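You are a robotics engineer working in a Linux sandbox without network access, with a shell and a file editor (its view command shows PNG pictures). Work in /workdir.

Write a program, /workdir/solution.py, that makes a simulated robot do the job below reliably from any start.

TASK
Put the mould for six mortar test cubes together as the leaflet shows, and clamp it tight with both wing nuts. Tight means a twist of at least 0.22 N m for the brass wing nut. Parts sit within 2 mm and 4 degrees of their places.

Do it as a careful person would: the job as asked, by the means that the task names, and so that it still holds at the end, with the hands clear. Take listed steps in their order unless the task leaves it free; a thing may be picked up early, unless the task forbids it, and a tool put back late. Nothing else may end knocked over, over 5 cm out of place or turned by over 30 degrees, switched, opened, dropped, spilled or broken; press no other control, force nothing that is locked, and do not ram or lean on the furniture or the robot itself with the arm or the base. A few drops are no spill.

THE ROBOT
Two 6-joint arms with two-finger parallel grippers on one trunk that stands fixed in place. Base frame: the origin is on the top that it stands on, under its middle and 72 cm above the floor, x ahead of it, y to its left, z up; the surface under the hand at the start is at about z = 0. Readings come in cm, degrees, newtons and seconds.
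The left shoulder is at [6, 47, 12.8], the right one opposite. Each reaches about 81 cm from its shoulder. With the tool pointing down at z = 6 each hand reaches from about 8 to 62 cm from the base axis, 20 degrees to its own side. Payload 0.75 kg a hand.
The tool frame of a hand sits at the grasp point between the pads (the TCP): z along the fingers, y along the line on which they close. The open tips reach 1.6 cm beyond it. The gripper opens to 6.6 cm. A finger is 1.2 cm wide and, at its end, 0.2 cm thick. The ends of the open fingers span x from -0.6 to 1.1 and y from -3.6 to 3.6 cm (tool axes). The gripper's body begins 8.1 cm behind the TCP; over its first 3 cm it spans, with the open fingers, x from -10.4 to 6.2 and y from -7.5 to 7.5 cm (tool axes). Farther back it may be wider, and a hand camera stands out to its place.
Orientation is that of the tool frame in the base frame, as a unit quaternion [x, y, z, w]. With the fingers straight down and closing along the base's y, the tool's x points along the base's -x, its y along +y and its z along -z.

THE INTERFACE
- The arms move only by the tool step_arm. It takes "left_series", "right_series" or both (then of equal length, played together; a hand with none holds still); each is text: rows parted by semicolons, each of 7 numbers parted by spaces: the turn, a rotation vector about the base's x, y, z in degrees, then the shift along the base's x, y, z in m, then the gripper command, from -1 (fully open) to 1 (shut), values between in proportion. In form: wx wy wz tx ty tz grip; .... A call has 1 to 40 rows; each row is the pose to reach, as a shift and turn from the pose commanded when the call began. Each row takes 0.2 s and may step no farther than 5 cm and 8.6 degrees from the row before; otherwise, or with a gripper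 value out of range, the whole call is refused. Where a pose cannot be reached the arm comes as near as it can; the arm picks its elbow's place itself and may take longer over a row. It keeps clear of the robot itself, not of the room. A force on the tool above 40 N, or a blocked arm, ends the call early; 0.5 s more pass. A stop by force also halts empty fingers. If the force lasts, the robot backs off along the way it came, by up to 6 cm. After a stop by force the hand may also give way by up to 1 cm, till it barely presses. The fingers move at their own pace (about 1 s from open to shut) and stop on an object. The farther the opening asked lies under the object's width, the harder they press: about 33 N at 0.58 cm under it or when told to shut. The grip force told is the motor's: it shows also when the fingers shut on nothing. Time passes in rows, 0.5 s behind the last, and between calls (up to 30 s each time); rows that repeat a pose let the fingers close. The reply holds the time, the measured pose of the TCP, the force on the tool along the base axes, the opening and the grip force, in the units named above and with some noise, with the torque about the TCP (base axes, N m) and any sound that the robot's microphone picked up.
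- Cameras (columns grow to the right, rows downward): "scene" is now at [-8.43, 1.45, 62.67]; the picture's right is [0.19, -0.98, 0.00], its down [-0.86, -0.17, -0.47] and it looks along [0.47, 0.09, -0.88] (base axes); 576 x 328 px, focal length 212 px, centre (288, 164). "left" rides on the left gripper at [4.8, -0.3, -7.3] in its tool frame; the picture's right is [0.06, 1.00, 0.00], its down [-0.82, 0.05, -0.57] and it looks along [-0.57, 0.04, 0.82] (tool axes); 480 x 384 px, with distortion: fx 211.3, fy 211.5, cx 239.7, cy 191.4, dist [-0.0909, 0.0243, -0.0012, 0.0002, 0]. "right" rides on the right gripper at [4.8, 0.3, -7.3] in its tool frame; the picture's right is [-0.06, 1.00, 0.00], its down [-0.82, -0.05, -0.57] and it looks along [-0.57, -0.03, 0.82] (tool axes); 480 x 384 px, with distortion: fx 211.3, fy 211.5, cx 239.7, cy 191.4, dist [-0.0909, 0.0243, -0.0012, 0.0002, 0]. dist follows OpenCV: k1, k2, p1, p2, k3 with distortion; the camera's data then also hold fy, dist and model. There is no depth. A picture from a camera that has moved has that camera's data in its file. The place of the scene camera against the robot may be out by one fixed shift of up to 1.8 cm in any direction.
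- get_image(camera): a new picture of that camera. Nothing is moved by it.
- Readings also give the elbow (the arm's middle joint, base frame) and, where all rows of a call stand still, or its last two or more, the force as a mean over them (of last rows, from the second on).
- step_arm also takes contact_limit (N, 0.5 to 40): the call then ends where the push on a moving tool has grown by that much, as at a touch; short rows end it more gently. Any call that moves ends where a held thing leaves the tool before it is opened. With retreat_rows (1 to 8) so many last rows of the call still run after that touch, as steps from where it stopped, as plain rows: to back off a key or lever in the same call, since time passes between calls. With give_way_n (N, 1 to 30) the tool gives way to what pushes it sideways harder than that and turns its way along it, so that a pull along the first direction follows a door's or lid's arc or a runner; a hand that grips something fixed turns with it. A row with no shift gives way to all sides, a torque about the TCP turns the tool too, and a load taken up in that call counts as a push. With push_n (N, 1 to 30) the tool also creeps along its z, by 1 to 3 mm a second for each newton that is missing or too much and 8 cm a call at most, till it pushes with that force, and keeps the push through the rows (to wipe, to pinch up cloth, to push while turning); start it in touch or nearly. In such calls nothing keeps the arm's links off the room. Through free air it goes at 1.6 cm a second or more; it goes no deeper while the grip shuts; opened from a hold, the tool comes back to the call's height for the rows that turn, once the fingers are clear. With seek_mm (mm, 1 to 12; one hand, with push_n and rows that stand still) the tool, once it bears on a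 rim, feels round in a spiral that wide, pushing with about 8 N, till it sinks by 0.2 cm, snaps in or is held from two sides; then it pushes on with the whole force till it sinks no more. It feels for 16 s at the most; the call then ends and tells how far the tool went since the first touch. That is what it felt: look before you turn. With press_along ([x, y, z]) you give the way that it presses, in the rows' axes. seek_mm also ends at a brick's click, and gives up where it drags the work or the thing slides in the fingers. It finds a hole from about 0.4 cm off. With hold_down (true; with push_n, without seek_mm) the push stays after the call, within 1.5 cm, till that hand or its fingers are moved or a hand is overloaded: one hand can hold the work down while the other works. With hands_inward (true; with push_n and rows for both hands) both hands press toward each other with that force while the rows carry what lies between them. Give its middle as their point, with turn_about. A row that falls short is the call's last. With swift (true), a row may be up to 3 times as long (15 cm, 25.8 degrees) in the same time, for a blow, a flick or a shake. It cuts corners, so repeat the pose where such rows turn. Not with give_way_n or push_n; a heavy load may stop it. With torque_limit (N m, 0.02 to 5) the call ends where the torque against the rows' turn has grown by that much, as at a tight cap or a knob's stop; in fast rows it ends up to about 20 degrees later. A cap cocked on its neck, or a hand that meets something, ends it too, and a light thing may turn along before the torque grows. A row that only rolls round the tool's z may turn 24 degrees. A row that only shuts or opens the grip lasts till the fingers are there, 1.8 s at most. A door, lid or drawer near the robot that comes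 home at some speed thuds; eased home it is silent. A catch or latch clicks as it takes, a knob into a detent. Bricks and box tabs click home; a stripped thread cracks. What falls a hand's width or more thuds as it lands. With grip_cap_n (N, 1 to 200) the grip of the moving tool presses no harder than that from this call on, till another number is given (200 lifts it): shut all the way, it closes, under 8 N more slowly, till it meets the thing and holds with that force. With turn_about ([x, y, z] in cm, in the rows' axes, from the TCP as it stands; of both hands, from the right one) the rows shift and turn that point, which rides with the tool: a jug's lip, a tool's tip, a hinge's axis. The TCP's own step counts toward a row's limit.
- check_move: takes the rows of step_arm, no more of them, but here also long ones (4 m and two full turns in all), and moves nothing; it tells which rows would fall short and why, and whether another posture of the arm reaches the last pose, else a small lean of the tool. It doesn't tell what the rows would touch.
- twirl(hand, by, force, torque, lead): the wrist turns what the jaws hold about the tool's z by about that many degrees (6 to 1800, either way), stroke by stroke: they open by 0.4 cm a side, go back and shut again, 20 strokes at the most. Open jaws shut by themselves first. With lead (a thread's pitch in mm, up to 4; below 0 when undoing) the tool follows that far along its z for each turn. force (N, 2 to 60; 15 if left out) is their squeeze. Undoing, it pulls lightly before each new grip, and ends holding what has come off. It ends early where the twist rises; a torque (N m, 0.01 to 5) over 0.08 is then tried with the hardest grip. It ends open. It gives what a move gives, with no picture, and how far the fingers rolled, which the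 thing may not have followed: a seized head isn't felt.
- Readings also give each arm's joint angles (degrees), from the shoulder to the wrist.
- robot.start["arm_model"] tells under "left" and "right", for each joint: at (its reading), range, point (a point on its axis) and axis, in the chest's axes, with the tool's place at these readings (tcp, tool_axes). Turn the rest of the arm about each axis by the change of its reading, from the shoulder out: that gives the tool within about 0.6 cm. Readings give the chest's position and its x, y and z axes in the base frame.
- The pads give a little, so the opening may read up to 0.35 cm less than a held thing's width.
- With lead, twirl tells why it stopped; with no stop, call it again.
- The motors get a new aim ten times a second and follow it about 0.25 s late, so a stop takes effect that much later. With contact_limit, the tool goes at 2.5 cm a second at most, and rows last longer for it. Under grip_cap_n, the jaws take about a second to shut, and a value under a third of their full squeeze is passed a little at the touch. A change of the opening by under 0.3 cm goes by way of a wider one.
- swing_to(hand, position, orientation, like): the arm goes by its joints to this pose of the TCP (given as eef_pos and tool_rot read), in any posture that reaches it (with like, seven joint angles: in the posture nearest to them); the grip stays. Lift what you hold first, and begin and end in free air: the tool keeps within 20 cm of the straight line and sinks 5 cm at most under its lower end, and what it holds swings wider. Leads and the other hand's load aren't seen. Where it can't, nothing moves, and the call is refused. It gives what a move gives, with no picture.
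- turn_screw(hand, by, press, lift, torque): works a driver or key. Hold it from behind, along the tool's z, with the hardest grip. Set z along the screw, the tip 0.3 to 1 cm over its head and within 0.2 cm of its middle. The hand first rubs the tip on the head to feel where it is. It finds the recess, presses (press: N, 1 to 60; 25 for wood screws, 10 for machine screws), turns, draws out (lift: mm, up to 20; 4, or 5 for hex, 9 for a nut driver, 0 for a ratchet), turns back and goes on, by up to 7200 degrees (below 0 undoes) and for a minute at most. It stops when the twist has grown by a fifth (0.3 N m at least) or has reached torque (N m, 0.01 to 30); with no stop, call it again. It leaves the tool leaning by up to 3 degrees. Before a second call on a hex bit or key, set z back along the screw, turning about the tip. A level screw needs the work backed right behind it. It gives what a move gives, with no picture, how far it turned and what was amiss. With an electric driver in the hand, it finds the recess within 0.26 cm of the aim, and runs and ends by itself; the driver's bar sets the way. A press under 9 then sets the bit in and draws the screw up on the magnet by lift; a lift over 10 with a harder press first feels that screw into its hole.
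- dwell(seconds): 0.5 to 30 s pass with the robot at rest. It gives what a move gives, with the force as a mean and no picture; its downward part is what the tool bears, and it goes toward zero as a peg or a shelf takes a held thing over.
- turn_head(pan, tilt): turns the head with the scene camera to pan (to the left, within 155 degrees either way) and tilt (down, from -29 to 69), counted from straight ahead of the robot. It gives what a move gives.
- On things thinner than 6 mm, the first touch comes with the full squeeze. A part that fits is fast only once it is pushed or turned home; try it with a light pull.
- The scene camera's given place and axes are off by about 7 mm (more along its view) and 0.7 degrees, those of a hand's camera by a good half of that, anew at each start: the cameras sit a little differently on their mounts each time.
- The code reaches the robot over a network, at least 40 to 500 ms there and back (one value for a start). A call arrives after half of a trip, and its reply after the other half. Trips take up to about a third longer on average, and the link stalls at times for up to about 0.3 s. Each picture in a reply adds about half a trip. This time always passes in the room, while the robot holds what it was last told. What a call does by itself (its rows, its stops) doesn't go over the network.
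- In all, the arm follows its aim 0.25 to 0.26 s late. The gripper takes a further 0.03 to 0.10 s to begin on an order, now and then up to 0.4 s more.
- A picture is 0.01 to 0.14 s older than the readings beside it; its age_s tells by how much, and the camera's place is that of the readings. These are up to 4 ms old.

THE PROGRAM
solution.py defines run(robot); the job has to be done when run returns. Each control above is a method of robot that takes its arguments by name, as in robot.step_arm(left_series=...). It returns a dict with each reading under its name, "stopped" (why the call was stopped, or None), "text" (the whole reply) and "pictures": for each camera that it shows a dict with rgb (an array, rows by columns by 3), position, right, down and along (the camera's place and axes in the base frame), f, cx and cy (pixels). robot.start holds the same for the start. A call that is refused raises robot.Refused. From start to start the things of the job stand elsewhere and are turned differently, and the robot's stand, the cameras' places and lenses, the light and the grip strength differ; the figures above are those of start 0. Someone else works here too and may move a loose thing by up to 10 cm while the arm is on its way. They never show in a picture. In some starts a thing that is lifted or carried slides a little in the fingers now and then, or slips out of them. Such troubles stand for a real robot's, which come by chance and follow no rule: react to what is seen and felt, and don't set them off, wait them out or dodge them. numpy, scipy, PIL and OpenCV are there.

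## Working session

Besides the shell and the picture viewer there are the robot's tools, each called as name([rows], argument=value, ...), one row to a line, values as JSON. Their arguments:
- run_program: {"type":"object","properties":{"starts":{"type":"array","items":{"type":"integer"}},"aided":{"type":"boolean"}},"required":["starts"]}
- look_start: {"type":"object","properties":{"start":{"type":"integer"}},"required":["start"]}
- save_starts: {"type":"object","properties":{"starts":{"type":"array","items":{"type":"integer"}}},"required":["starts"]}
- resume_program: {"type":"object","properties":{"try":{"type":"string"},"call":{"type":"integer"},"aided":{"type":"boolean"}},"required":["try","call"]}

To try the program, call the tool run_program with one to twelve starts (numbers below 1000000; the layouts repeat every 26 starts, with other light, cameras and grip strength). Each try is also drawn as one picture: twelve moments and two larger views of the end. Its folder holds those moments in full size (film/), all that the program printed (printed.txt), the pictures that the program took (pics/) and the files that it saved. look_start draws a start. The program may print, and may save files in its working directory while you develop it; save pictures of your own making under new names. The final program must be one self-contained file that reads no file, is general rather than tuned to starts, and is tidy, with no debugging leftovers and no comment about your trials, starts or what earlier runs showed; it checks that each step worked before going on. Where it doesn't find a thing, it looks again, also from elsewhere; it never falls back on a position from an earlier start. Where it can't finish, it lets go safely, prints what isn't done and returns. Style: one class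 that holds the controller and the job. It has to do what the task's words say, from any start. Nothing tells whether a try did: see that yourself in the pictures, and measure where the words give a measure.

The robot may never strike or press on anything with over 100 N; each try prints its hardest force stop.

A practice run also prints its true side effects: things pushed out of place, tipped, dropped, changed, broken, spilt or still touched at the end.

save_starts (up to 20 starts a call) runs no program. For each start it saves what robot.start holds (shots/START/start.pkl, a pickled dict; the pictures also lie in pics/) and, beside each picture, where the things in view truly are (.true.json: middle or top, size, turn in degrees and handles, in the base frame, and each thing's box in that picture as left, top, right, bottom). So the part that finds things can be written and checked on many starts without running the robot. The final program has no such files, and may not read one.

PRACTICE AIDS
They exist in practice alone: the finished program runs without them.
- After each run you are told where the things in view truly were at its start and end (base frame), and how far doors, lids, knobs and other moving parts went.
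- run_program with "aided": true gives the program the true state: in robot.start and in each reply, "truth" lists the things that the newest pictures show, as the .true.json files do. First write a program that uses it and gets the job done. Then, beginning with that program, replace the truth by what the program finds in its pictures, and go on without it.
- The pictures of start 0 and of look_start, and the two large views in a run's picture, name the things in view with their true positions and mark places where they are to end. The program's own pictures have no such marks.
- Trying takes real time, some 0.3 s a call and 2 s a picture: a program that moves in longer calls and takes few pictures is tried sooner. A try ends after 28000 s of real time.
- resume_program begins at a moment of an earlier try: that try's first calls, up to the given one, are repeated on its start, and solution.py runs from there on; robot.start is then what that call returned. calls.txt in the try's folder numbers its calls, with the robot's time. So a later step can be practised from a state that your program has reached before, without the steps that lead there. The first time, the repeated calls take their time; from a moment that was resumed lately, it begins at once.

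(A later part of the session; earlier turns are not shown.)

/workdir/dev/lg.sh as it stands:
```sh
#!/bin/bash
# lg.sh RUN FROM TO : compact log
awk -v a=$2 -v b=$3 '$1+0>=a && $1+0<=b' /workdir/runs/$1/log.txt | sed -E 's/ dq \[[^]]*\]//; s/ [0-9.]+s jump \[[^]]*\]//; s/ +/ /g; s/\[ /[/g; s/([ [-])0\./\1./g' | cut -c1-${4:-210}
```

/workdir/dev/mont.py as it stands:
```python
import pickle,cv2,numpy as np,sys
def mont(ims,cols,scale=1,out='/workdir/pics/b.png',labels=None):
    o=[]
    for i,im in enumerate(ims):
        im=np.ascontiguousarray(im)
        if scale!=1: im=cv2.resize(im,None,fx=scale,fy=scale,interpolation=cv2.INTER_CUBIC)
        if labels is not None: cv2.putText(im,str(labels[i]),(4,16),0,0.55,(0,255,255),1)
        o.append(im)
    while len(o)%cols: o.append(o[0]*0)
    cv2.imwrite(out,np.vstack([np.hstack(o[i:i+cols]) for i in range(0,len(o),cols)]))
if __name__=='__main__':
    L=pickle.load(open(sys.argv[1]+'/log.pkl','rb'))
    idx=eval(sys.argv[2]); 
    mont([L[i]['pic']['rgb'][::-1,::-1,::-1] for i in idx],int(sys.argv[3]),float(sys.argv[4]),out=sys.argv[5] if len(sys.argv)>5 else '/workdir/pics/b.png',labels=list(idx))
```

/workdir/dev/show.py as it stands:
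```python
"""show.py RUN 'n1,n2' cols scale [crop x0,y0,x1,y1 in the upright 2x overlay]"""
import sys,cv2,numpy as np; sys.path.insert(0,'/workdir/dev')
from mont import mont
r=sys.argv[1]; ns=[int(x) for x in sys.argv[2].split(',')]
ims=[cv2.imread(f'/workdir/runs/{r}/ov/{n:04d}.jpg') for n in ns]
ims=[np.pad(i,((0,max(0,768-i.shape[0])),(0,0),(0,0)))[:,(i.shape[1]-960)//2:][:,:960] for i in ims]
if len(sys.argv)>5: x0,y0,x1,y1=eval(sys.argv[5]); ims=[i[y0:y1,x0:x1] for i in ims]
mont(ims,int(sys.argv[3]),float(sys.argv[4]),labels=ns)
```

```bash
cd /workdir; dev/lg.sh 028_start38 360 406 400 | grep -E "plan|grip|offset|lowered|seated|P at|slid|chose" | cut -c1-170 | sed 's/ pl0.*pa9/ pa9/'; echo; dev/lg.sh 030_start222 343 384 400 | grep -E "plan|grip|offset|lowered|seated|P at|slid" | cut -c1-170; echo;  dev/lg.sh 029_start120 130 220 400 | grep -E "plan|grip|offset|lowered|seated|P at|slid" | cut -c1-170; python3 dev/show.py 028_start38 378,381,385,406 2 1.2 280,400,730,768; ls runs/028_start38/ov | grep '^03[78].*jpg' | tr '\n' ' '
```

```text
364 t802 grip partition 5.41 [-.01 .03 .01 -.10 -.10 -.07]
377 t827 offset [-.01 .01 5.41 -.04 .08 -.09]
378 t830 mv r 10 P at [22.22 -9.06 9.94] err [.03 .14 .24 .37 -.33 .13] F [1.80 4.40 5.30] 
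379 t830 lowered 4.10 [.10 .01 4.34 .43 .10 .29]
380 t834 mv r 12 P at [22.26 -9.07 8.16] err [.07 .06 .17 .47 -.23 .12] F [1.50 3.80 7.10] 
381 t834 lowered 2.40 [.07 -.03 2.54 .48 -.39 .19]
385 t839 chose .9s pa9:63/14 mi10:83/368 ou11:67/390 ou12:85/261 yo13:73/24 yo14:76/16 nu15:85/20 nu16:85/68
385 t839 chose 15.1s pl0:69/270 pa2:86/46 pa3:78/41 pa4:82/30 pa5:81/26 pa6:77/134 mi10:84/368 ou11:68/381 ou12:85/258 yo13:73/24 yo14:75/16 nu15:84/20 nu16:85/68
385 t839 seated? partition [.02 -.05 2.46 .19 -.14 .10]
388 t863 mv r 18 P at [22.29 -8.97 8.77] err [.04 .03 1.66 1.14 -.36 -.08] F [-1.70 -4.90 27.30] 
392 t867 chose .9s pa9:75/14 mi10:80/374 ou11:79/396 ou12:84/267 yo13:83/24 yo14:71/17 nu15:85/19 nu16:85/68
392 t867 chose 13.2s pl0:72/231 pa2:87/47 pa3:79/43 pa4:80/31 pa5:82/26 pa6:73/119 mi10:81/373 ou11:79/394 ou12:83/267 yo13:82/24 yo14:72/17 nu15:86/19 nu16:85/68
392 t867 seated? partition [.05 -.03 1.07 -.25 .05 .02]
395 t890 mv r 19 P at [22.22 -8.95 8.61] err [-.05 .04 1.50 .73 -.24 -.16] F [-3.10 -6.20 26.50] 
399 t894 chose 1.1s pa9:72/14 mi10:81/374 ou11:78/396 ou12:83/264 yo13:84/24 yo14:76/17 nu15:85/19 nu16:86/6
399 t894 chose 15.2s pl0:73/232 pa2:87/47 pa3:82/43 pa4:85/31 pa5:84/26 pa6:73/119 mi10:81/373 ou11:79/393 ou12:83/264 yo13:75/24 yo14:76/17 nu15:85/19 nu16:86/68
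399 t894 seated? partition [.03 -.03 .98 -.27 .03 -.01]
402 t919 mv r 19 P at [22.25 -8.95 8.48] err [-.02 .04 1.36 .63 -.26 .06] F [.30 -.70 28.20] 
406 t923 chose 1.2s pa9:77/14 mi10:82/371 ou11:80/397 ou12:84/263 yo13:80/24 yo14:82/15 nu15:85/19 nu16:87/6
406 t923 seated? partition [-.02 .10 .19 -.10 -.04 .04]
406 t923 plan partition right .09 5.50 .00 right .05 5.50 .00 True [21.92 -3.71 1.03]

343 t711 plan partition right 14.30 5.50 .00 right 12.02 5.50 .00 True [33.42 3.27 1.02]
352 t744 grip partition 5.42 [.00 .07 -.08 -.18 .00 -.21]
366 t771 offset [-.04 -.02 5.43 -.29 -.15 .16]
367 t774 mv r 10 P at [33.39 3.32 9.62] err [.00 .08 -.01 .54 .20 -.12] F [4.20 6.90 5.90] 
368 t774 lowered 4.10 [-.07 .01 4.08 .28 .89 .38]
369 t778 mv r 11 P at [33.43 3.30 8.16] err [.04 .01 .13 .38 .10 -.35] F [4.30 5.30 6.40] 
370 t778 lowered 2.50 [-.08 -.06 2.63 .58 .26 -.18]
374 t783 seated? partition [-.04 -.05 2.56 -.22 .05 -.30]
377 t805 mv r 18 P at [33.44 3.43 9.47] err [.04 .09 2.29 1.68 -.67 .29] F [4.70 6.30 18.30] 
381 t808 seated? partition [-.02 -.01 .03 .25 .05 -.16]
381 t808 plan partition right 26.13 5.50 .00 right 27.07 5.50 .00 True [33.63 8.88 1.03]

134 t293 grip partition 5.42 [-.01 -.06 -.01 .02 -.12 -.01]
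149 t321 offset [-.00 -.09 5.38 -.07 .10 -.01]
150 t324 mv r 10 P at [26.37 -1.79 10.53] err [.09 .24 .93 .94 -.64 -.08] F [6.40 14.50 18.30] 
151 t324 lowered 4.10 [.01 -.13 5.04 -4.04 -.05 .15]
157 t335 offset [.03 .09 5.50 .14 -.06 -.03]
158 t338 mv r 10 P at [26.28 -1.89 10.52] err [.03 .24 .92 1.17 -.38 -.01] F [4.80 13.10 18.00] 
159 t338 lowered 4.10 [-.11 -.03 5.04 -2.30 .50 -.41]
166 t350 offset [-.02 -.03 5.17 .12 .19 -.04]
167 t353 mv r 9 P at [26.19 -1.93 10.46] err [.01 .30 .94 1.21 -.47 .03] F [5.00 10.00 17.60] 
168 t353 lowered 4.10 [-.07 -.10 5.06 -4.50 .09 -.74]
174 t364 offset [.06 -.03 5.48 .07 .08 -.18]
175 t367 mv r 10 P at [26.39 -1.95 10.31] err [.08 .32 .86 .95 -.67 .33] F [1.70 4.30 13.40] 
176 t367 lowered 4.10 [.16 -.03 4.90 -3.70 -1.56 -.26]
184 t390 mv r 7 P at [37.93 .13 4.43] err [-.02 .08 .27 .10 -.11 -.03] F [2.00 5.90 8.50] 
187 t394 plan partition left 9.00 5.50 .00 left 8.98 5.50 .00 True [26.28 -2.19 1.01]
198 t421 grip partition 5.43 [.05 .01 -.12 .03 .01 -.04]
212 t451 offset [.04 .09 5.48 .22 .23 .06]
213 t454 mv l 10 P at [26.24 -2.37 9.53] err [-.06 -.08 -.08 -.12 -.06 -.12] F [2.30 -6.40 5.10] 
214 t454 lowered 4.10 [.01 .05 3.96 .24 .01 -.19]
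215 t459 mv l 10 P at [26.27 -2.39 7.93] err [-.05 -.02 -.07 -.24 -.05 .00] F [3.60 -5.40 4.30] 
216 t459 lowered 2.50 [.04 .00 2.39 .29 .00 -.12]
220 t464 seated? partition [.06 -.02 .05 .12 .14 -.06]
220 t464 plan partition right 3.17 5.50 .00 right 3.03 5.50 .00 True [26.13 3.40 1.01]
0371.jpg 0373.jpg 0374.jpg 0379.jpg 0381.jpg 0384.jpg 0385.jpg [ WARN:0@0.007] global loadsave.cpp:275 findDecoder imread_('/workdir/runs/028_start38/ov/0378.jpg'): can't open/read file: check file path/integrity
Traceback (most recent call last):
  File "/workdir/dev/show.py", line 6, in <module>
    ims=[np.pad(i,((0,max(0,768-i.shape[0])),(0,0),(0,0)))[:,(i.shape[1]-960)//2:][:,:960] for i in ims]
                                ^^^^^^^
AttributeError: 'NoneType' object has no attribute 'shape'
```

```bash
cd /workdir; wc -l src/*.py; ls dev runs
```

```text
   552 src/p1_geometry.py
   457 src/p2_core.py
   204 src/p3_motion.py
   778 src/p4_job.py
  1991 total
dev:
__pycache__
build.py
cams21.pkl
cams5.pkl
cams8.pkl
cases.pkl
cases.py
cover.py
dbgfind.py
ed.py
ev.sh
evalfind.py
final_a.py
finger.pkl
geo.py
kin.py
lg.sh
lib0.py
mock.py
mont.py
pics.py
seatstat.py
show.py
slides.py
src_v2
src_v3
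src_v3pre
src_v4
src_v5
src_v6
stub_stress.py
t1.py
t10.py
t11.py
t12.py
t13.py
t14.py
t2.py
t3.py
t4.py
t5.py
t6.py
t7.py
t8.py
t9.py
viz.py
wrap.py
zoom.py

runs:
027_start15
027_start27
027_start29
027_start30
027_start31
027_start34
027_start37
027_start38
028_start14
028_start15
028_start18
028_start19
028_start20
028_start30
028_start31
028_start38
029_start110
029_start113
029_start117
029_start120
029_start121
029_start125
029_start126
029_start127
029_start129
030_start209
030_start211
030_start215
030_start218
030_start222
030_start225
030_start227
030_start232
031_start1000
031_start1001
031_start1002
031_start1003
031_start1004
031_start1005
031_start1006
031_start1007
031_start1008
031_start1009
032_start0
032_start1
033_start1
```

```bash
cd /workdir; cat src/p4_job.py | sed -n 1,420p
```

```text
    # ------------------------------------------------------------------------ finding things

    def overviews(self):
        """Pictures from the head, with both hands lifted out of its way; each further one from elsewhere."""
        pan, tilt = self.robot.start['head pan, tilt']
        for swing, x, y in ((0, 25, 22), (-25, 14, 30), (20, 36, 32)):
            for arm in self.arms.values():
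                self.travel(arm, hand_at((x, y * arm.side, 34), -20 * DEG * arm.side))
            self.read(self.robot.turn_head(pan=pan + swing, tilt=tilt))
            yield self.snap()

    def survey(self):
        """Find every part on the table."""
        for picture in self.overviews():
            for kind, count in STOCK.items():
                poses = [pose for score, pose in self.search([picture], kind) if score > 0.5]
                for pose in poses[:count - len(self.all_of(kind))]:
                    pose = level(*pose[:3, 3], wrap(2 * heading(pose)) / 2)
                    thing = self.new_thing(kind, None, pose, ON_TABLE * (2, 2, 1, 1, 1, 5 if kind == 'nut' else 1))
                    for x, y in RACK_PLACES if kind == 'rack' else ():
                        self.new_thing('partition', thing, level(x, y, RACK_FLOOR), IN_RACK)
            if self.things:
                self.fit(picture)
            missing = [kind for kind, count in STOCK.items() if len(self.all_of(kind)) < count]
            if not missing:
                self.plate, self.rack = self.all_of('plate') + self.all_of('rack')
                return
        raise RuntimeError('not found: ' + ', '.join(missing))

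    def find_plate(self):
        """Look for the mould's base anew."""
        last = self.pose(self.plate)
        for picture in self.overviews():
            self.plate.lost = True
            poses = [level(*pose[:3, 3], heading(last) + wrap(2 * (heading(pose) - heading(last))) / 2)
                     for _, pose in self.search([picture], 'plate', near=last[:3, 3])[:3]]
            self.choose([picture], self.plate, None, poses + [last], ON_TABLE)
            if self.met(self.plate):
                self.doubt(self.plate.span, ON_TABLE / 4)
                return
        raise RuntimeError('the base cannot be found')

    def calibrate(self, arm):
        """Learn the arm's joint offsets and its camera's mount from several views of the plate."""
        views, good = ((-3, 9, 17, -40, 5), (-4, 5, 14, 10, 0), (0, 4, 13, -90, 5), (2, 14, 13, -100, 28)), 0
        for number, (x, y, z, yaw, lean) in enumerate(3 * views):
            if number in (2, 6) and good < number / 2:
                self.find_plate()
            place = self.pose(self.plate)[:3, 3] + (x, y * arm.side, z)
            self.travel(arm, self.within_reach(arm, hand_at(place, yaw * arm.side * DEG, lean * DEG)))
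            self.look(arm, self.plate, with_fingers=good < 3)
            good += self.met(self.plate)
            if good == len(views):
                return
        raise RuntimeError(f'the {arm.name} camera does not see the base')

    def nearest_arm(self, point):
        return min(self.arms.values(), key=lambda arm: np.linalg.norm(point - arm.shoulder))

    def look_round(self, thing, centre):
        """Three pictures of a place, from different sides; a falling partition may have tilted those in the rack."""
        arm, pictures = self.nearest_arm(centre), []
        ahead = np.arctan2(*(centre - arm.shoulder)[1::-1]) + self.random.uniform(-12, 12) * DEG
        lasting = self.things[-1].span.stop
        self.state, self.covariance = self.state[:lasting], self.covariance[:lasting, :lasting]
        for other in self.all_of(thing.kind):
            self.doubt(other.span, KNOCKED * (other.parent is self.rack))
        for swing, lean in ((50, 15), (0, -15), (-50, 15)):
            pose = hand_at(centre, ahead + swing * DEG, lean * DEG) @ level(2.4, 0, -12.4)
            self.travel(arm, self.within_reach(arm, self.raised(arm, pose)))
            self.set_fingers(arm, WIDE_OPEN)
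            pictures.append(self.keep(self.look(arm), thing))
        return pictures

    @staticmethod
    def look_alikes(thing, pose, foot):
        """Poses with the same outline; of two that cannot be told apart, the one that stood on the given foot."""
        how, middle = HANDLING[thing.kind], thing.shape.middle
        axis, count = how.rolls
        for rolled in [pose @ about(middle, axis * 2 * np.pi * k / count) for k in range(count)]:
            twins = [rolled, rolled @ about(middle, np.pi * X)][:1 + how.flips]
            yield min(twins, key=lambda twin: np.linalg.norm(twin[:2, 3] - foot[:2]) - 10 * twin[2, 2])

    def floor_under(self, point):
        """The height of the table, the base or the rack, whichever is under a point."""
        return max((top for thing, top in ((self.plate, PLATE_TOP), (self.rack, RACK_TOP))
                    if (np.abs(apply(inverse(self.pose(thing)), point)) < thing.shape.half)[:2].all()), default=0)

    def lay_flat(self, pictures, thing):
        """Believe that a thing lies flat on what is under it, if it seems to do so very nearly."""
        pose, corners = self.pose(thing), thing.shape.corners
        centre, up = apply(pose, thing.shape.middle), max(np.r_[pose[:3, :3].T, -pose[:3, :3].T], key=Z.dot)
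        flat = about(centre, np.cross(up, Z)) @ pose
        flat = level(z=self.floor_under(centre) - apply(flat, corners)[:, 2].min()) @ flat
        if np.abs(apply(flat, corners) - apply(pose, corners)).max() < min(0.45, thing.shape.half.max() / 6):
            needed = self.seen.support[thing.number] - 0.1
            self.choose(pictures, thing, None, [flat], ON_TABLE / 3, level(*centre), needed)

    def make_out(self, pictures, thing, centre, last, likely):
        """Believe in the pose, likely or not, in which pictures of a place show a lost part best; tells how well."""
        poses, middle, half = list(likely), thing.shape.middle, thing.shape.half
        for tumbled, count in ((True, 4), (False, 2)):
            found = self.search(pictures, thing.kind, centre, tumbled)[:count]
            self.note('found', [np.r_[score, apply(pose, thing.shape.middle)] for score, pose in found])
            poses += [pose for score, rough in found if score > 0.6 * found[0][0]
                      for pose in self.look_alikes(thing, rough, last[:3, 3])]
        spread = np.r_[0.3, 0.3, 0.3, 0.25 / np.sqrt(half @ half - half ** 2)]
        for _ in range(3):
            self.choose(pictures, thing, None, poses, spread)
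            self.note('chosen', self.met(thing), self.seen.support[thing.number], self.pose(thing)[:3].ravel())
            if not 0.35 < self.seen.support[thing.number] < 0.76:
                break
            steps = self.random.normal(size=(16, 6)) * spread * np.linspace(0, 3, 16)[:, None]
            poses = [self.pose(thing) @ level(*middle) @ nudge(step) @ level(*-middle) for step in steps]
        return self.seen.support[thing.number] * self.met(thing)

    def find(self, thing, likely):
        """Look for a part that has been moved or has fallen; it may lie in any way. Tells the arm that saw it."""
        kind, last, middle = thing.kind, self.pose(thing), thing.shape.middle
        visited, under = [], apply(last, middle) * (1, 1, 0) + 2 * Z
        for needed, picture in zip((0.66, 0.66, 0), self.overviews()):
            self.fit(picture)
            leads = [(score, apply(pose, middle)) for score, pose in self.search([picture], kind, tumbled=True)[:6]]
            leads = sorted(leads + [(0.55, under)], key=lambda lead: np.linalg.norm(lead[1] - under) / 50 - lead[0])
            self.note('leads', [np.r_[score, centre] for score, centre in leads])
            visited = visited if needed else []
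            fresh = (centre for _, centre in leads if all(np.linalg.norm(centre - place) > 5 for place in visited))
            for centre in islice(fresh, 3):
                visited.append(centre)
                pictures = self.look_round(thing, centre)
                if self.make_out(pictures, thing, centre, last, likely) > needed:
                    self.lay_flat(pictures, thing)
                    self.note('flat?', self.seen.support[thing.number], self.pose(thing)[:3].ravel())
                    return self.nearest_arm(centre)
                thing.lost = True
        raise RuntimeError(f'the {kind} cannot be found')

    def find_lost(self, seats):
        """Find the parts that went astray, and those near them that they may have knocked out of place."""
        for thing in [thing for thing in self.things if thing.lost]:
            self.find_plate()
            rested = [] if thing.rested is None else [thing.rested]
            self.look(self.find(thing, rested + [self.pose(self.plate) @ seat for seat in seats]))
            for other in [other for other in self.things if other.waits and other is not thing
                          and self.seen.shown[other.number] > 40 and self.seen.support[other.number] < 0.5]:
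                other.lost = True
                self.find(other, [self.pose(other)])

    def expect(self, pictures, thing, poses, spread):
        """See that a thing has the first of some poses on the plate, or else one of the others."""
        for choice in (poses[:1], poses):
            self.choose(pictures, thing, self.plate, choice, spread)
            if self.met(thing):
                return
        self.lose(thing)

    def faces_away(self, wall, picture):
        """Turns the belief about an outer wall round, and says so, if its grooves show on the other side."""
        merits, rests = [], (wall.rest @ level(yaw=np.pi), wall.rest)
        for wall.rest in rests:
            marks = self.marks(picture)
            y = apply(inverse(self.pose(wall)), marks.point)[:, 1]
            near = (marks.owner == wall.number) & (np.abs(y[:, None] - GROOVES).min(1) < 0.36)
            trust = nearest_edges(*edge_peaks(picture, marks, 3), np.zeros(len(y)), 0.6)[1]
            merits.append((trust[near] - 0.6).sum())
        self.note('grooves', merits)
        if merits[0] > merits[1] + 3:
            wall.rest = rests[0]
        return wall.rest is rests[0]

    # ------------------------------------------------------------------------ planning

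    def grips_off_the_ground(self, thing, pose, grips):
        """The grips, with fingertips that are near what the thing rests on set just over it."""
        floor = max(self.floor_under(apply(pose, thing.shape.middle)), apply(pose, thing.shape.corners)[:, 2].min())
        for grip in grips:
            tool = pose @ grip.pose
            if thing.kind == 'nut' and abs(tool[2, 1]) < 0.4:
                tool = about(apply(tool, grip.pad), np.cross(tool[:3, 1], unit(tool[:3, 1] * (1, 1, 0)))) @ tool
            fingers = hand_bodies(tool, grip.opening)[:2]
            lift = floor + 0.06 - min(apply(place, body.corners)[:, 2].min() for body, place in fingers)
            tool = level(z=lift * (-0.4 * (grip.cost > 0) < lift < 0.55)) @ tool
            yield new_grip(inverse(pose) @ tool, grip.width, grip.pad, grip.cost)

    def holds(self, thing, poses, grips, margin, seating=False):
        """The ways in which an arm can reach a thing at one of the poses, each with a cost for how awkward it is."""
        how, holds = HANDLING[thing.kind], []
        rise, steepest = (how.enter + 1.5, how.steepest) if seating else (2.5, STEEPEST)
        for grip, pose in product(grips, poses):
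            tool = level(z=rise) @ pose @ grip.pose
            for arm in self.arms.values() if tilt_of(tool) < steepest else ():
                if self.can_reach(arm, tool):
                    backwards = abs(wrap(heading(tool @ DOWN) + arm.side * 60 * DEG)) > 110 * DEG
                    cost = (grip.cost + tilt_of(tool) + 2 * max(0, tilt_of(tool) - 35)
                            + 5 * max(-3, self.excess(arm, tool)) + (50 + 30 * seating) * backwards)
                    holds.append(Record(thing=thing, arm=arm, grip=grip, pose=pose, seating=seating, margin=margin,
                                        cost=cost, free=None))
        return holds

    def is_free(self, hold):
        """Whether the open hand has room in a hold, and the joints allow it."""
        if hold.free is None:
            pose = level(z=(HANDLING[hold.thing.kind].enter - 1.2) * hold.seating) @ hold.pose
            tool = pose @ hold.grip.pose
            hand = hand_bodies(tool, hold.grip.opening)
            others = self.standing(but=hold.thing) + [(hold.thing.shape, pose), (TRUNK, SAME)]
            hold.free = (cloud_of(hand)[:, 2].min() > 0.02 and cloud_of(hand[2:])[:, 2].min() > 0.8
                         and room(hand, others) > hold.margin and within_limits(hold.arm, tool)
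                         and self.clear_of_base(hold.arm, tool, hold.grip.opening, 0.4 + 2 * hold.margin))
        return hold.free

    def free_routes(self, routes):
        """Those lists of holds in which each is free, the easiest first."""
        routes = sorted(routes, key=lambda route: sum(hold.cost for hold in route))
        return (route for route in routes if all(self.is_free(hold) for hold in route))

    def by_one_hand(self, starts, ends):
        routes = [[start, end] for start in starts for end in ends if start.grip is end.grip and start.arm is end.arm]
        return next(self.free_routes(routes), None)

    def free_spots(self, thing, rotation):
        """Poses on bare table in which a thing rests turned so, the more central ones first."""
        picture = self.look(None)
        camera = inverse(self.locate_camera(picture)[0])
        bare = (np.abs(chroma(picture.image) - picture.table).max(-1) < 0.12) | (picture.image.max(-1) < 90)
        bare, half = bare.astype(np.float32), np.abs(rotation) @ thing.shape.half
        rest = frame(rotation, half * Z - rotation @ thing.shape.middle)
        area = np.stack(np.meshgrid(*(np.linspace(-size, size, 11) for size in half[:2] + 2.5), 0.5), -1).reshape(-1, 3)
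        others = [(body, inverse(pose)) for body, pose in self.standing(but=thing)]
        places = sorted(product(range(12, 46, 2), range(-44, 45, 2)), key=lambda at: abs(at[1]) + 0.3 * abs(at[0] - 18))
        for (x, y), yaw in product(places, range(0, 360, 45)):
            points = apply(level(x, y, 0, yaw * DEG), area)
            if (sample(bare, project(picture.lens, apply(camera, points))[None]).mean() > 0.9
                    and np.hypot(*points[:, :2].T).min() > 7
                    and all(np.hypot(*(points - arm.shoulder)[:, :2].T).min() > 14 for arm in self.arms.values())
                    and not any((np.abs(apply(local, points) - body.middle) < body.half + 0.5).all(1).any()
                                for body, local in others)):
                yield level(x, y, 0, yaw * DEG) @ rest

    def by_table(self, thing, starts, seat_holds):
        """A route to a spot where the thing stands upright and can be taken on to a seat with a usual grip."""
        how, routes = HANDLING[thing.kind], []
        rests = [spin(tilt * DEG * X) for tilt in how.tilts]
        rests = [level(z=-apply(rest, thing.shape.corners)[:, 2].min()) @ rest for rest in rests]
        starts = [start for start in starts
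                  if min(tilt_of(rest @ start.grip.pose) for rest in rests) < STEEPEST and self.is_free(start)]
        for spot in islice(self.free_spots(thing, np.eye(3)), 300) if starts and thing.kind != 'partition' else ():
            onward = self.by_one_hand(self.holds(thing, [spot], how.usual, 0.2), seat_holds)
            for rest in rests if onward else ():
                ends = self.holds(thing, [spot @ rest], [start.grip for start in starts], 0.2)
                if route := self.by_one_hand(starts, ends):
                    route[1].spot, route[1].cost = spot, route[1].cost + 200 * (1 - rest[2, 2])
                    routes.append(route + onward)
            if len(routes) >= 24:
                break
        return next((route[:2] for route in self.free_routes(routes)), None)

    def meeting(self, giving, taking, margin):
        """A pose of the thing in the air at which both holds can be had at once, with the hands in a V."""
        first, second = giving.grip, taking.grip
        for openings in ((first.width, second.opening), (first.opening, second.width)):
            if room(hand_bodies(first.pose, openings[0]), hand_bodies(second.pose, openings[1])) < margin:
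                return None
        up = -unit(first.pose[:3, 2] + second.pose[:3, 2])
        left = unit(second.pose[:3, 2] - first.pose[:3, 2]) * giving.arm.side
        centred = frame(np.array([np.cross(left, up), left, up])) @ level(*-giving.thing.shape.middle)
        for pitch, yaw in product((-15, 0, -30), (0, 20, -20)):
            pose = level(27, 0, 24, yaw * DEG) @ spin(pitch * DEG * Y) @ centred
            tools = [(hold.arm, pose @ hold.grip.pose @ level(z=z)) for hold in (giving, taking) for z in (0, -16)]
            if all(self.can_reach(*each) and within_limits(*each) for each in tools):
                return pose
        return None

    def by_two_hands(self, starts, ends):
        """A route on which one hand passes the thing to the other."""
        easiest = {}
        for end, in self.free_routes([end] for end in ends):
            easiest.setdefault((end.arm.name, id(end.grip)), end)
        routes = [[start, end] for start in starts for end in easiest.values()
                  if start.arm is not end.arm and -0.45 < start.grip.pose[:3, 2] @ end.grip.pose[:3, 2] < 0.35]
        return next((route for route in islice(self.free_routes(routes), 4000)
                     if self.meeting(*route, 0.4) is not None), None)

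    def aside(self, thing, starts):
        """A route to a free spot, where the thing lies on the side that is nearest to its present underside."""
        rotations = CUBE_TURNS[np.abs(CUBE_TURNS[:, 2]) @ thing.shape.half < 3]
        rotation = rotations[np.argmax(rotations[:, 2] @ self.pose(thing)[2, :3])]
        starts = [start for start in starts if self.is_free(start)]
        for spot in islice(self.free_spots(thing, rotation), 1000) if starts else ():
            route = self.by_one_hand(starts, self.holds(thing, [spot], [start.grip for start in starts], 0.2))
            if route and np.linalg.norm((spot - self.pose(thing))[:2, 3]) > 10:
                route[1].spot = spot
                return route
        return None

    def route(self, thing, seats):
        """Two holds: how to take a thing, and how to have it at a seat or else at a better place on the table."""
        how, pose = HANDLING[thing.kind], self.pose(thing)
        goals = [self.pose(self.plate) @ seat for seat in seats]
        seat_holds, every = self.holds(thing, goals, how.usual, 0.2, seating=True), how.usual + how.other
        for grips, margin in ((how.usual, 0.2), (every, 0.2), (every, -0.05)):
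            moved = list(self.grips_off_the_ground(thing, pose, grips))
            starts, ends = self.holds(thing, [pose], moved, margin), self.holds(thing, goals, moved, 0.2, seating=True)
            starts = [start for start in starts if start.grip.width > 0.9 or margin < 0]
            route = self.by_one_hand(starts, ends) or self.by_table(thing, starts, seat_holds)
            if route or grips is every and (route := self.by_two_hands(starts, ends)):
                return route
        return self.aside(thing, starts)

    # ------------------------------------------------------------------------ handling things

    def grasp(self, hold, back):
        """Close in on a thing under the hand camera's eye, last from the offset back, and shut the fingers on it."""
        arm, thing, grip = hold.arm, hold.thing, hold.grip

        def goal(part):
            return level(*part * back) @ self.pose(thing) @ grip.pose

        self.set_fingers(arm, grip.opening)
        self.move(arm, goal(1), pace=1.5)
        self.look(arm, thing)
        if not self.met(thing):
            return False
        self.settle(arm, goal(1), 0.2, 0.4)
        self.move(arm, goal(0.05), pace=0.8)
        self.look(arm)
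        self.settle(arm, goal(0), 0.1, 0.12)
        if max(self.miss(arm, goal(0))) > 0.5:
            return False
        held = inverse(self.pose(arm)) @ self.pose(thing)
        self.set_fingers(arm, 0)
        self.note('grip', thing.kind, arm.opening, gap(held, inverse(grip.pose)) / np.repeat([1, DEG], 3))
        if thing.kind == 'partition' and abs(arm.opening + 0.1 - (10.5 - grip.width)) < 0.25:
            self.set_fingers(arm, WIDE_OPEN)
            thing.rest = thing.rest @ about(thing.shape.middle, np.pi / 2 * Y)
            self.doubt(thing.span, IN_HAND * 2)
            raise InterruptedError('the partition has its other side across the fingers')
        if abs(arm.opening - grip.width + 0.15) > 0.4:
            self.set_fingers(arm, grip.opening)
            return False
        squared = about(grip.pad, np.cross((held @ grip.pose)[:3, 1], Y)) @ held
        self.put(thing, arm, level(y=-(squared @ grip.pose)[1, 3]) @ squared, IN_HAND, pivot=level(*grip.pad))
        arm.load, arm.hold = thing, hold
        self.look(arm)
        return True

    def take(self, hold):
        """Pick a thing up and lift it a little."""
        arm, thing, tool = hold.arm, hold.thing, hold.pose @ hold.grip.pose
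        up = unit(Z - tool[:3, 1] * tool[2, 1])
        tips = cloud_of(hand_bodies(tool, hold.grip.opening)[:2])[:, 2].min()
        clear = apply(hold.pose, thing.shape.corners)[:, 2].max() + 0.8 - tips
        self.travel(arm, self.within_reach(arm, level(*(clear + 3) * up) @ tool))
        self.set_fingers(arm, WIDE_OPEN)
        if thing.parent is None:
            self.doubt(thing.span, np.array([0.3, 0.3, 0, 0, 0, 0.3 / thing.shape.half.max()]), thing.pivot[:3, :3].T)
        picture = self.look(arm, thing)
        if not self.met(thing):
            self.lose(thing)
        if thing.kind == 'outer wall' and self.faces_away(thing, picture):
            raise InterruptedError('the wall faces the other way')
        thing.rested = self.pose(thing)
        if not self.grasp(hold, clear * up):
            self.lose(thing)
        self.move(arm, level(z=2.2) @ self.pose(arm), pace=0.8)
        self.doubt(arm.wobble, WOBBLE)
        self.check_load(arm)

    def check_load(self, arm):
        """Look how the load sits in the fingers, in which it may have slid or swung; tells whether it was seen."""
        thing, pad = arm.load, arm.hold.grip.pad
        held, down = inverse(self.pose(arm)) @ self.pose(thing), self.pose(arm)[2, :3] * (-1, 0, -1)
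        self.doubt(thing.span, IN_HAND)
        picture = self.look(arm, thing)
        support = self.seen.support[thing.number]
        if support < 0.76:
            poses = [level(*slide * down) @ held for slide in (0, 0.4, 0.8, 1.2, 1.6, -0.6)]
            poses += [about(pad, swing * DEG * Y) @ held for swing in range(-75, 76, 15) if not self.met(thing)]
            self.choose([picture], thing, arm, poses, SLID, level(*pad), np.clip(0.75, support + 0.07, support + 0.2))
            self.note('slid?', support, self.seen.support[thing.number], gap(inverse(self.pose(arm)) @ self.pose(thing), held) / np.repeat([1, DEG], 3))
        return self.met(thing)

    def check_grip(self, arm):
        """Put the load aside if it does not show in the fingers, or has swung round in them."""
        if not self.check_load(arm) or angle_between(self.as_held(arm).grip.pose, arm.hold.grip.pose) > 15 * DEG:
            self.put_aside(arm)

    def tool_for(self, arm, pose):
        """Where the tool must be for its load to have this pose."""
        return pose @ inverse(self.pose(arm.load)) @ self.pose(arm)

    def let_go(self, arm, parent, pose, spread):
        thing, arm.load = arm.load, None
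        self.set_fingers(arm, arm.hold.grip.opening)
        self.put(thing, parent, pose, spread)
        self.doubt(arm.wobble, WOBBLE)
        self.move(arm, self.within_reach(arm, level(z=3.5) @ self.pose(arm)), pace=1.0)

    def set_down(self, hold):
        """Put the load on the table; where it has swung round in the fingers, the table turns it back."""
        arm, planned = hold.arm, hold.pose @ hold.grip.pose

        def goal():
            """The tool's pose at the end, and how far the load would then hang under the table."""
            tool = self.tool_for(arm, hold.pose)
            if angle_between(tool, planned) > 10 * DEG:
                tool = frame(planned[:3, :3], apply(tool, hold.grip.pad)) @ level(*-hold.grip.pad)
            corners = apply(tool @ inverse(self.pose(arm)) @ self.pose(arm.load), arm.load.shape.corners)
            return tool, max(0, -corners[:, 2].min())

        tool, hanging = goal()
        self.travel(arm, self.within_reach(arm, level(z=3 + hanging) @ tool))
        self.check_load(arm)
        tool, hanging = goal()
        self.settle(arm, level(z=0.8 + hanging) @ tool, 0.3, 0.2)
        self.move(arm, level(z=-0.15) @ tool, pace=0.3, pressing=True)
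        self.let_go(arm, None, level(*(self.pose(arm) - tool)[:2, 3]) @ hold.spot, ON_TABLE / 4)
        self.look(arm)

    def as_held(self, arm):
```

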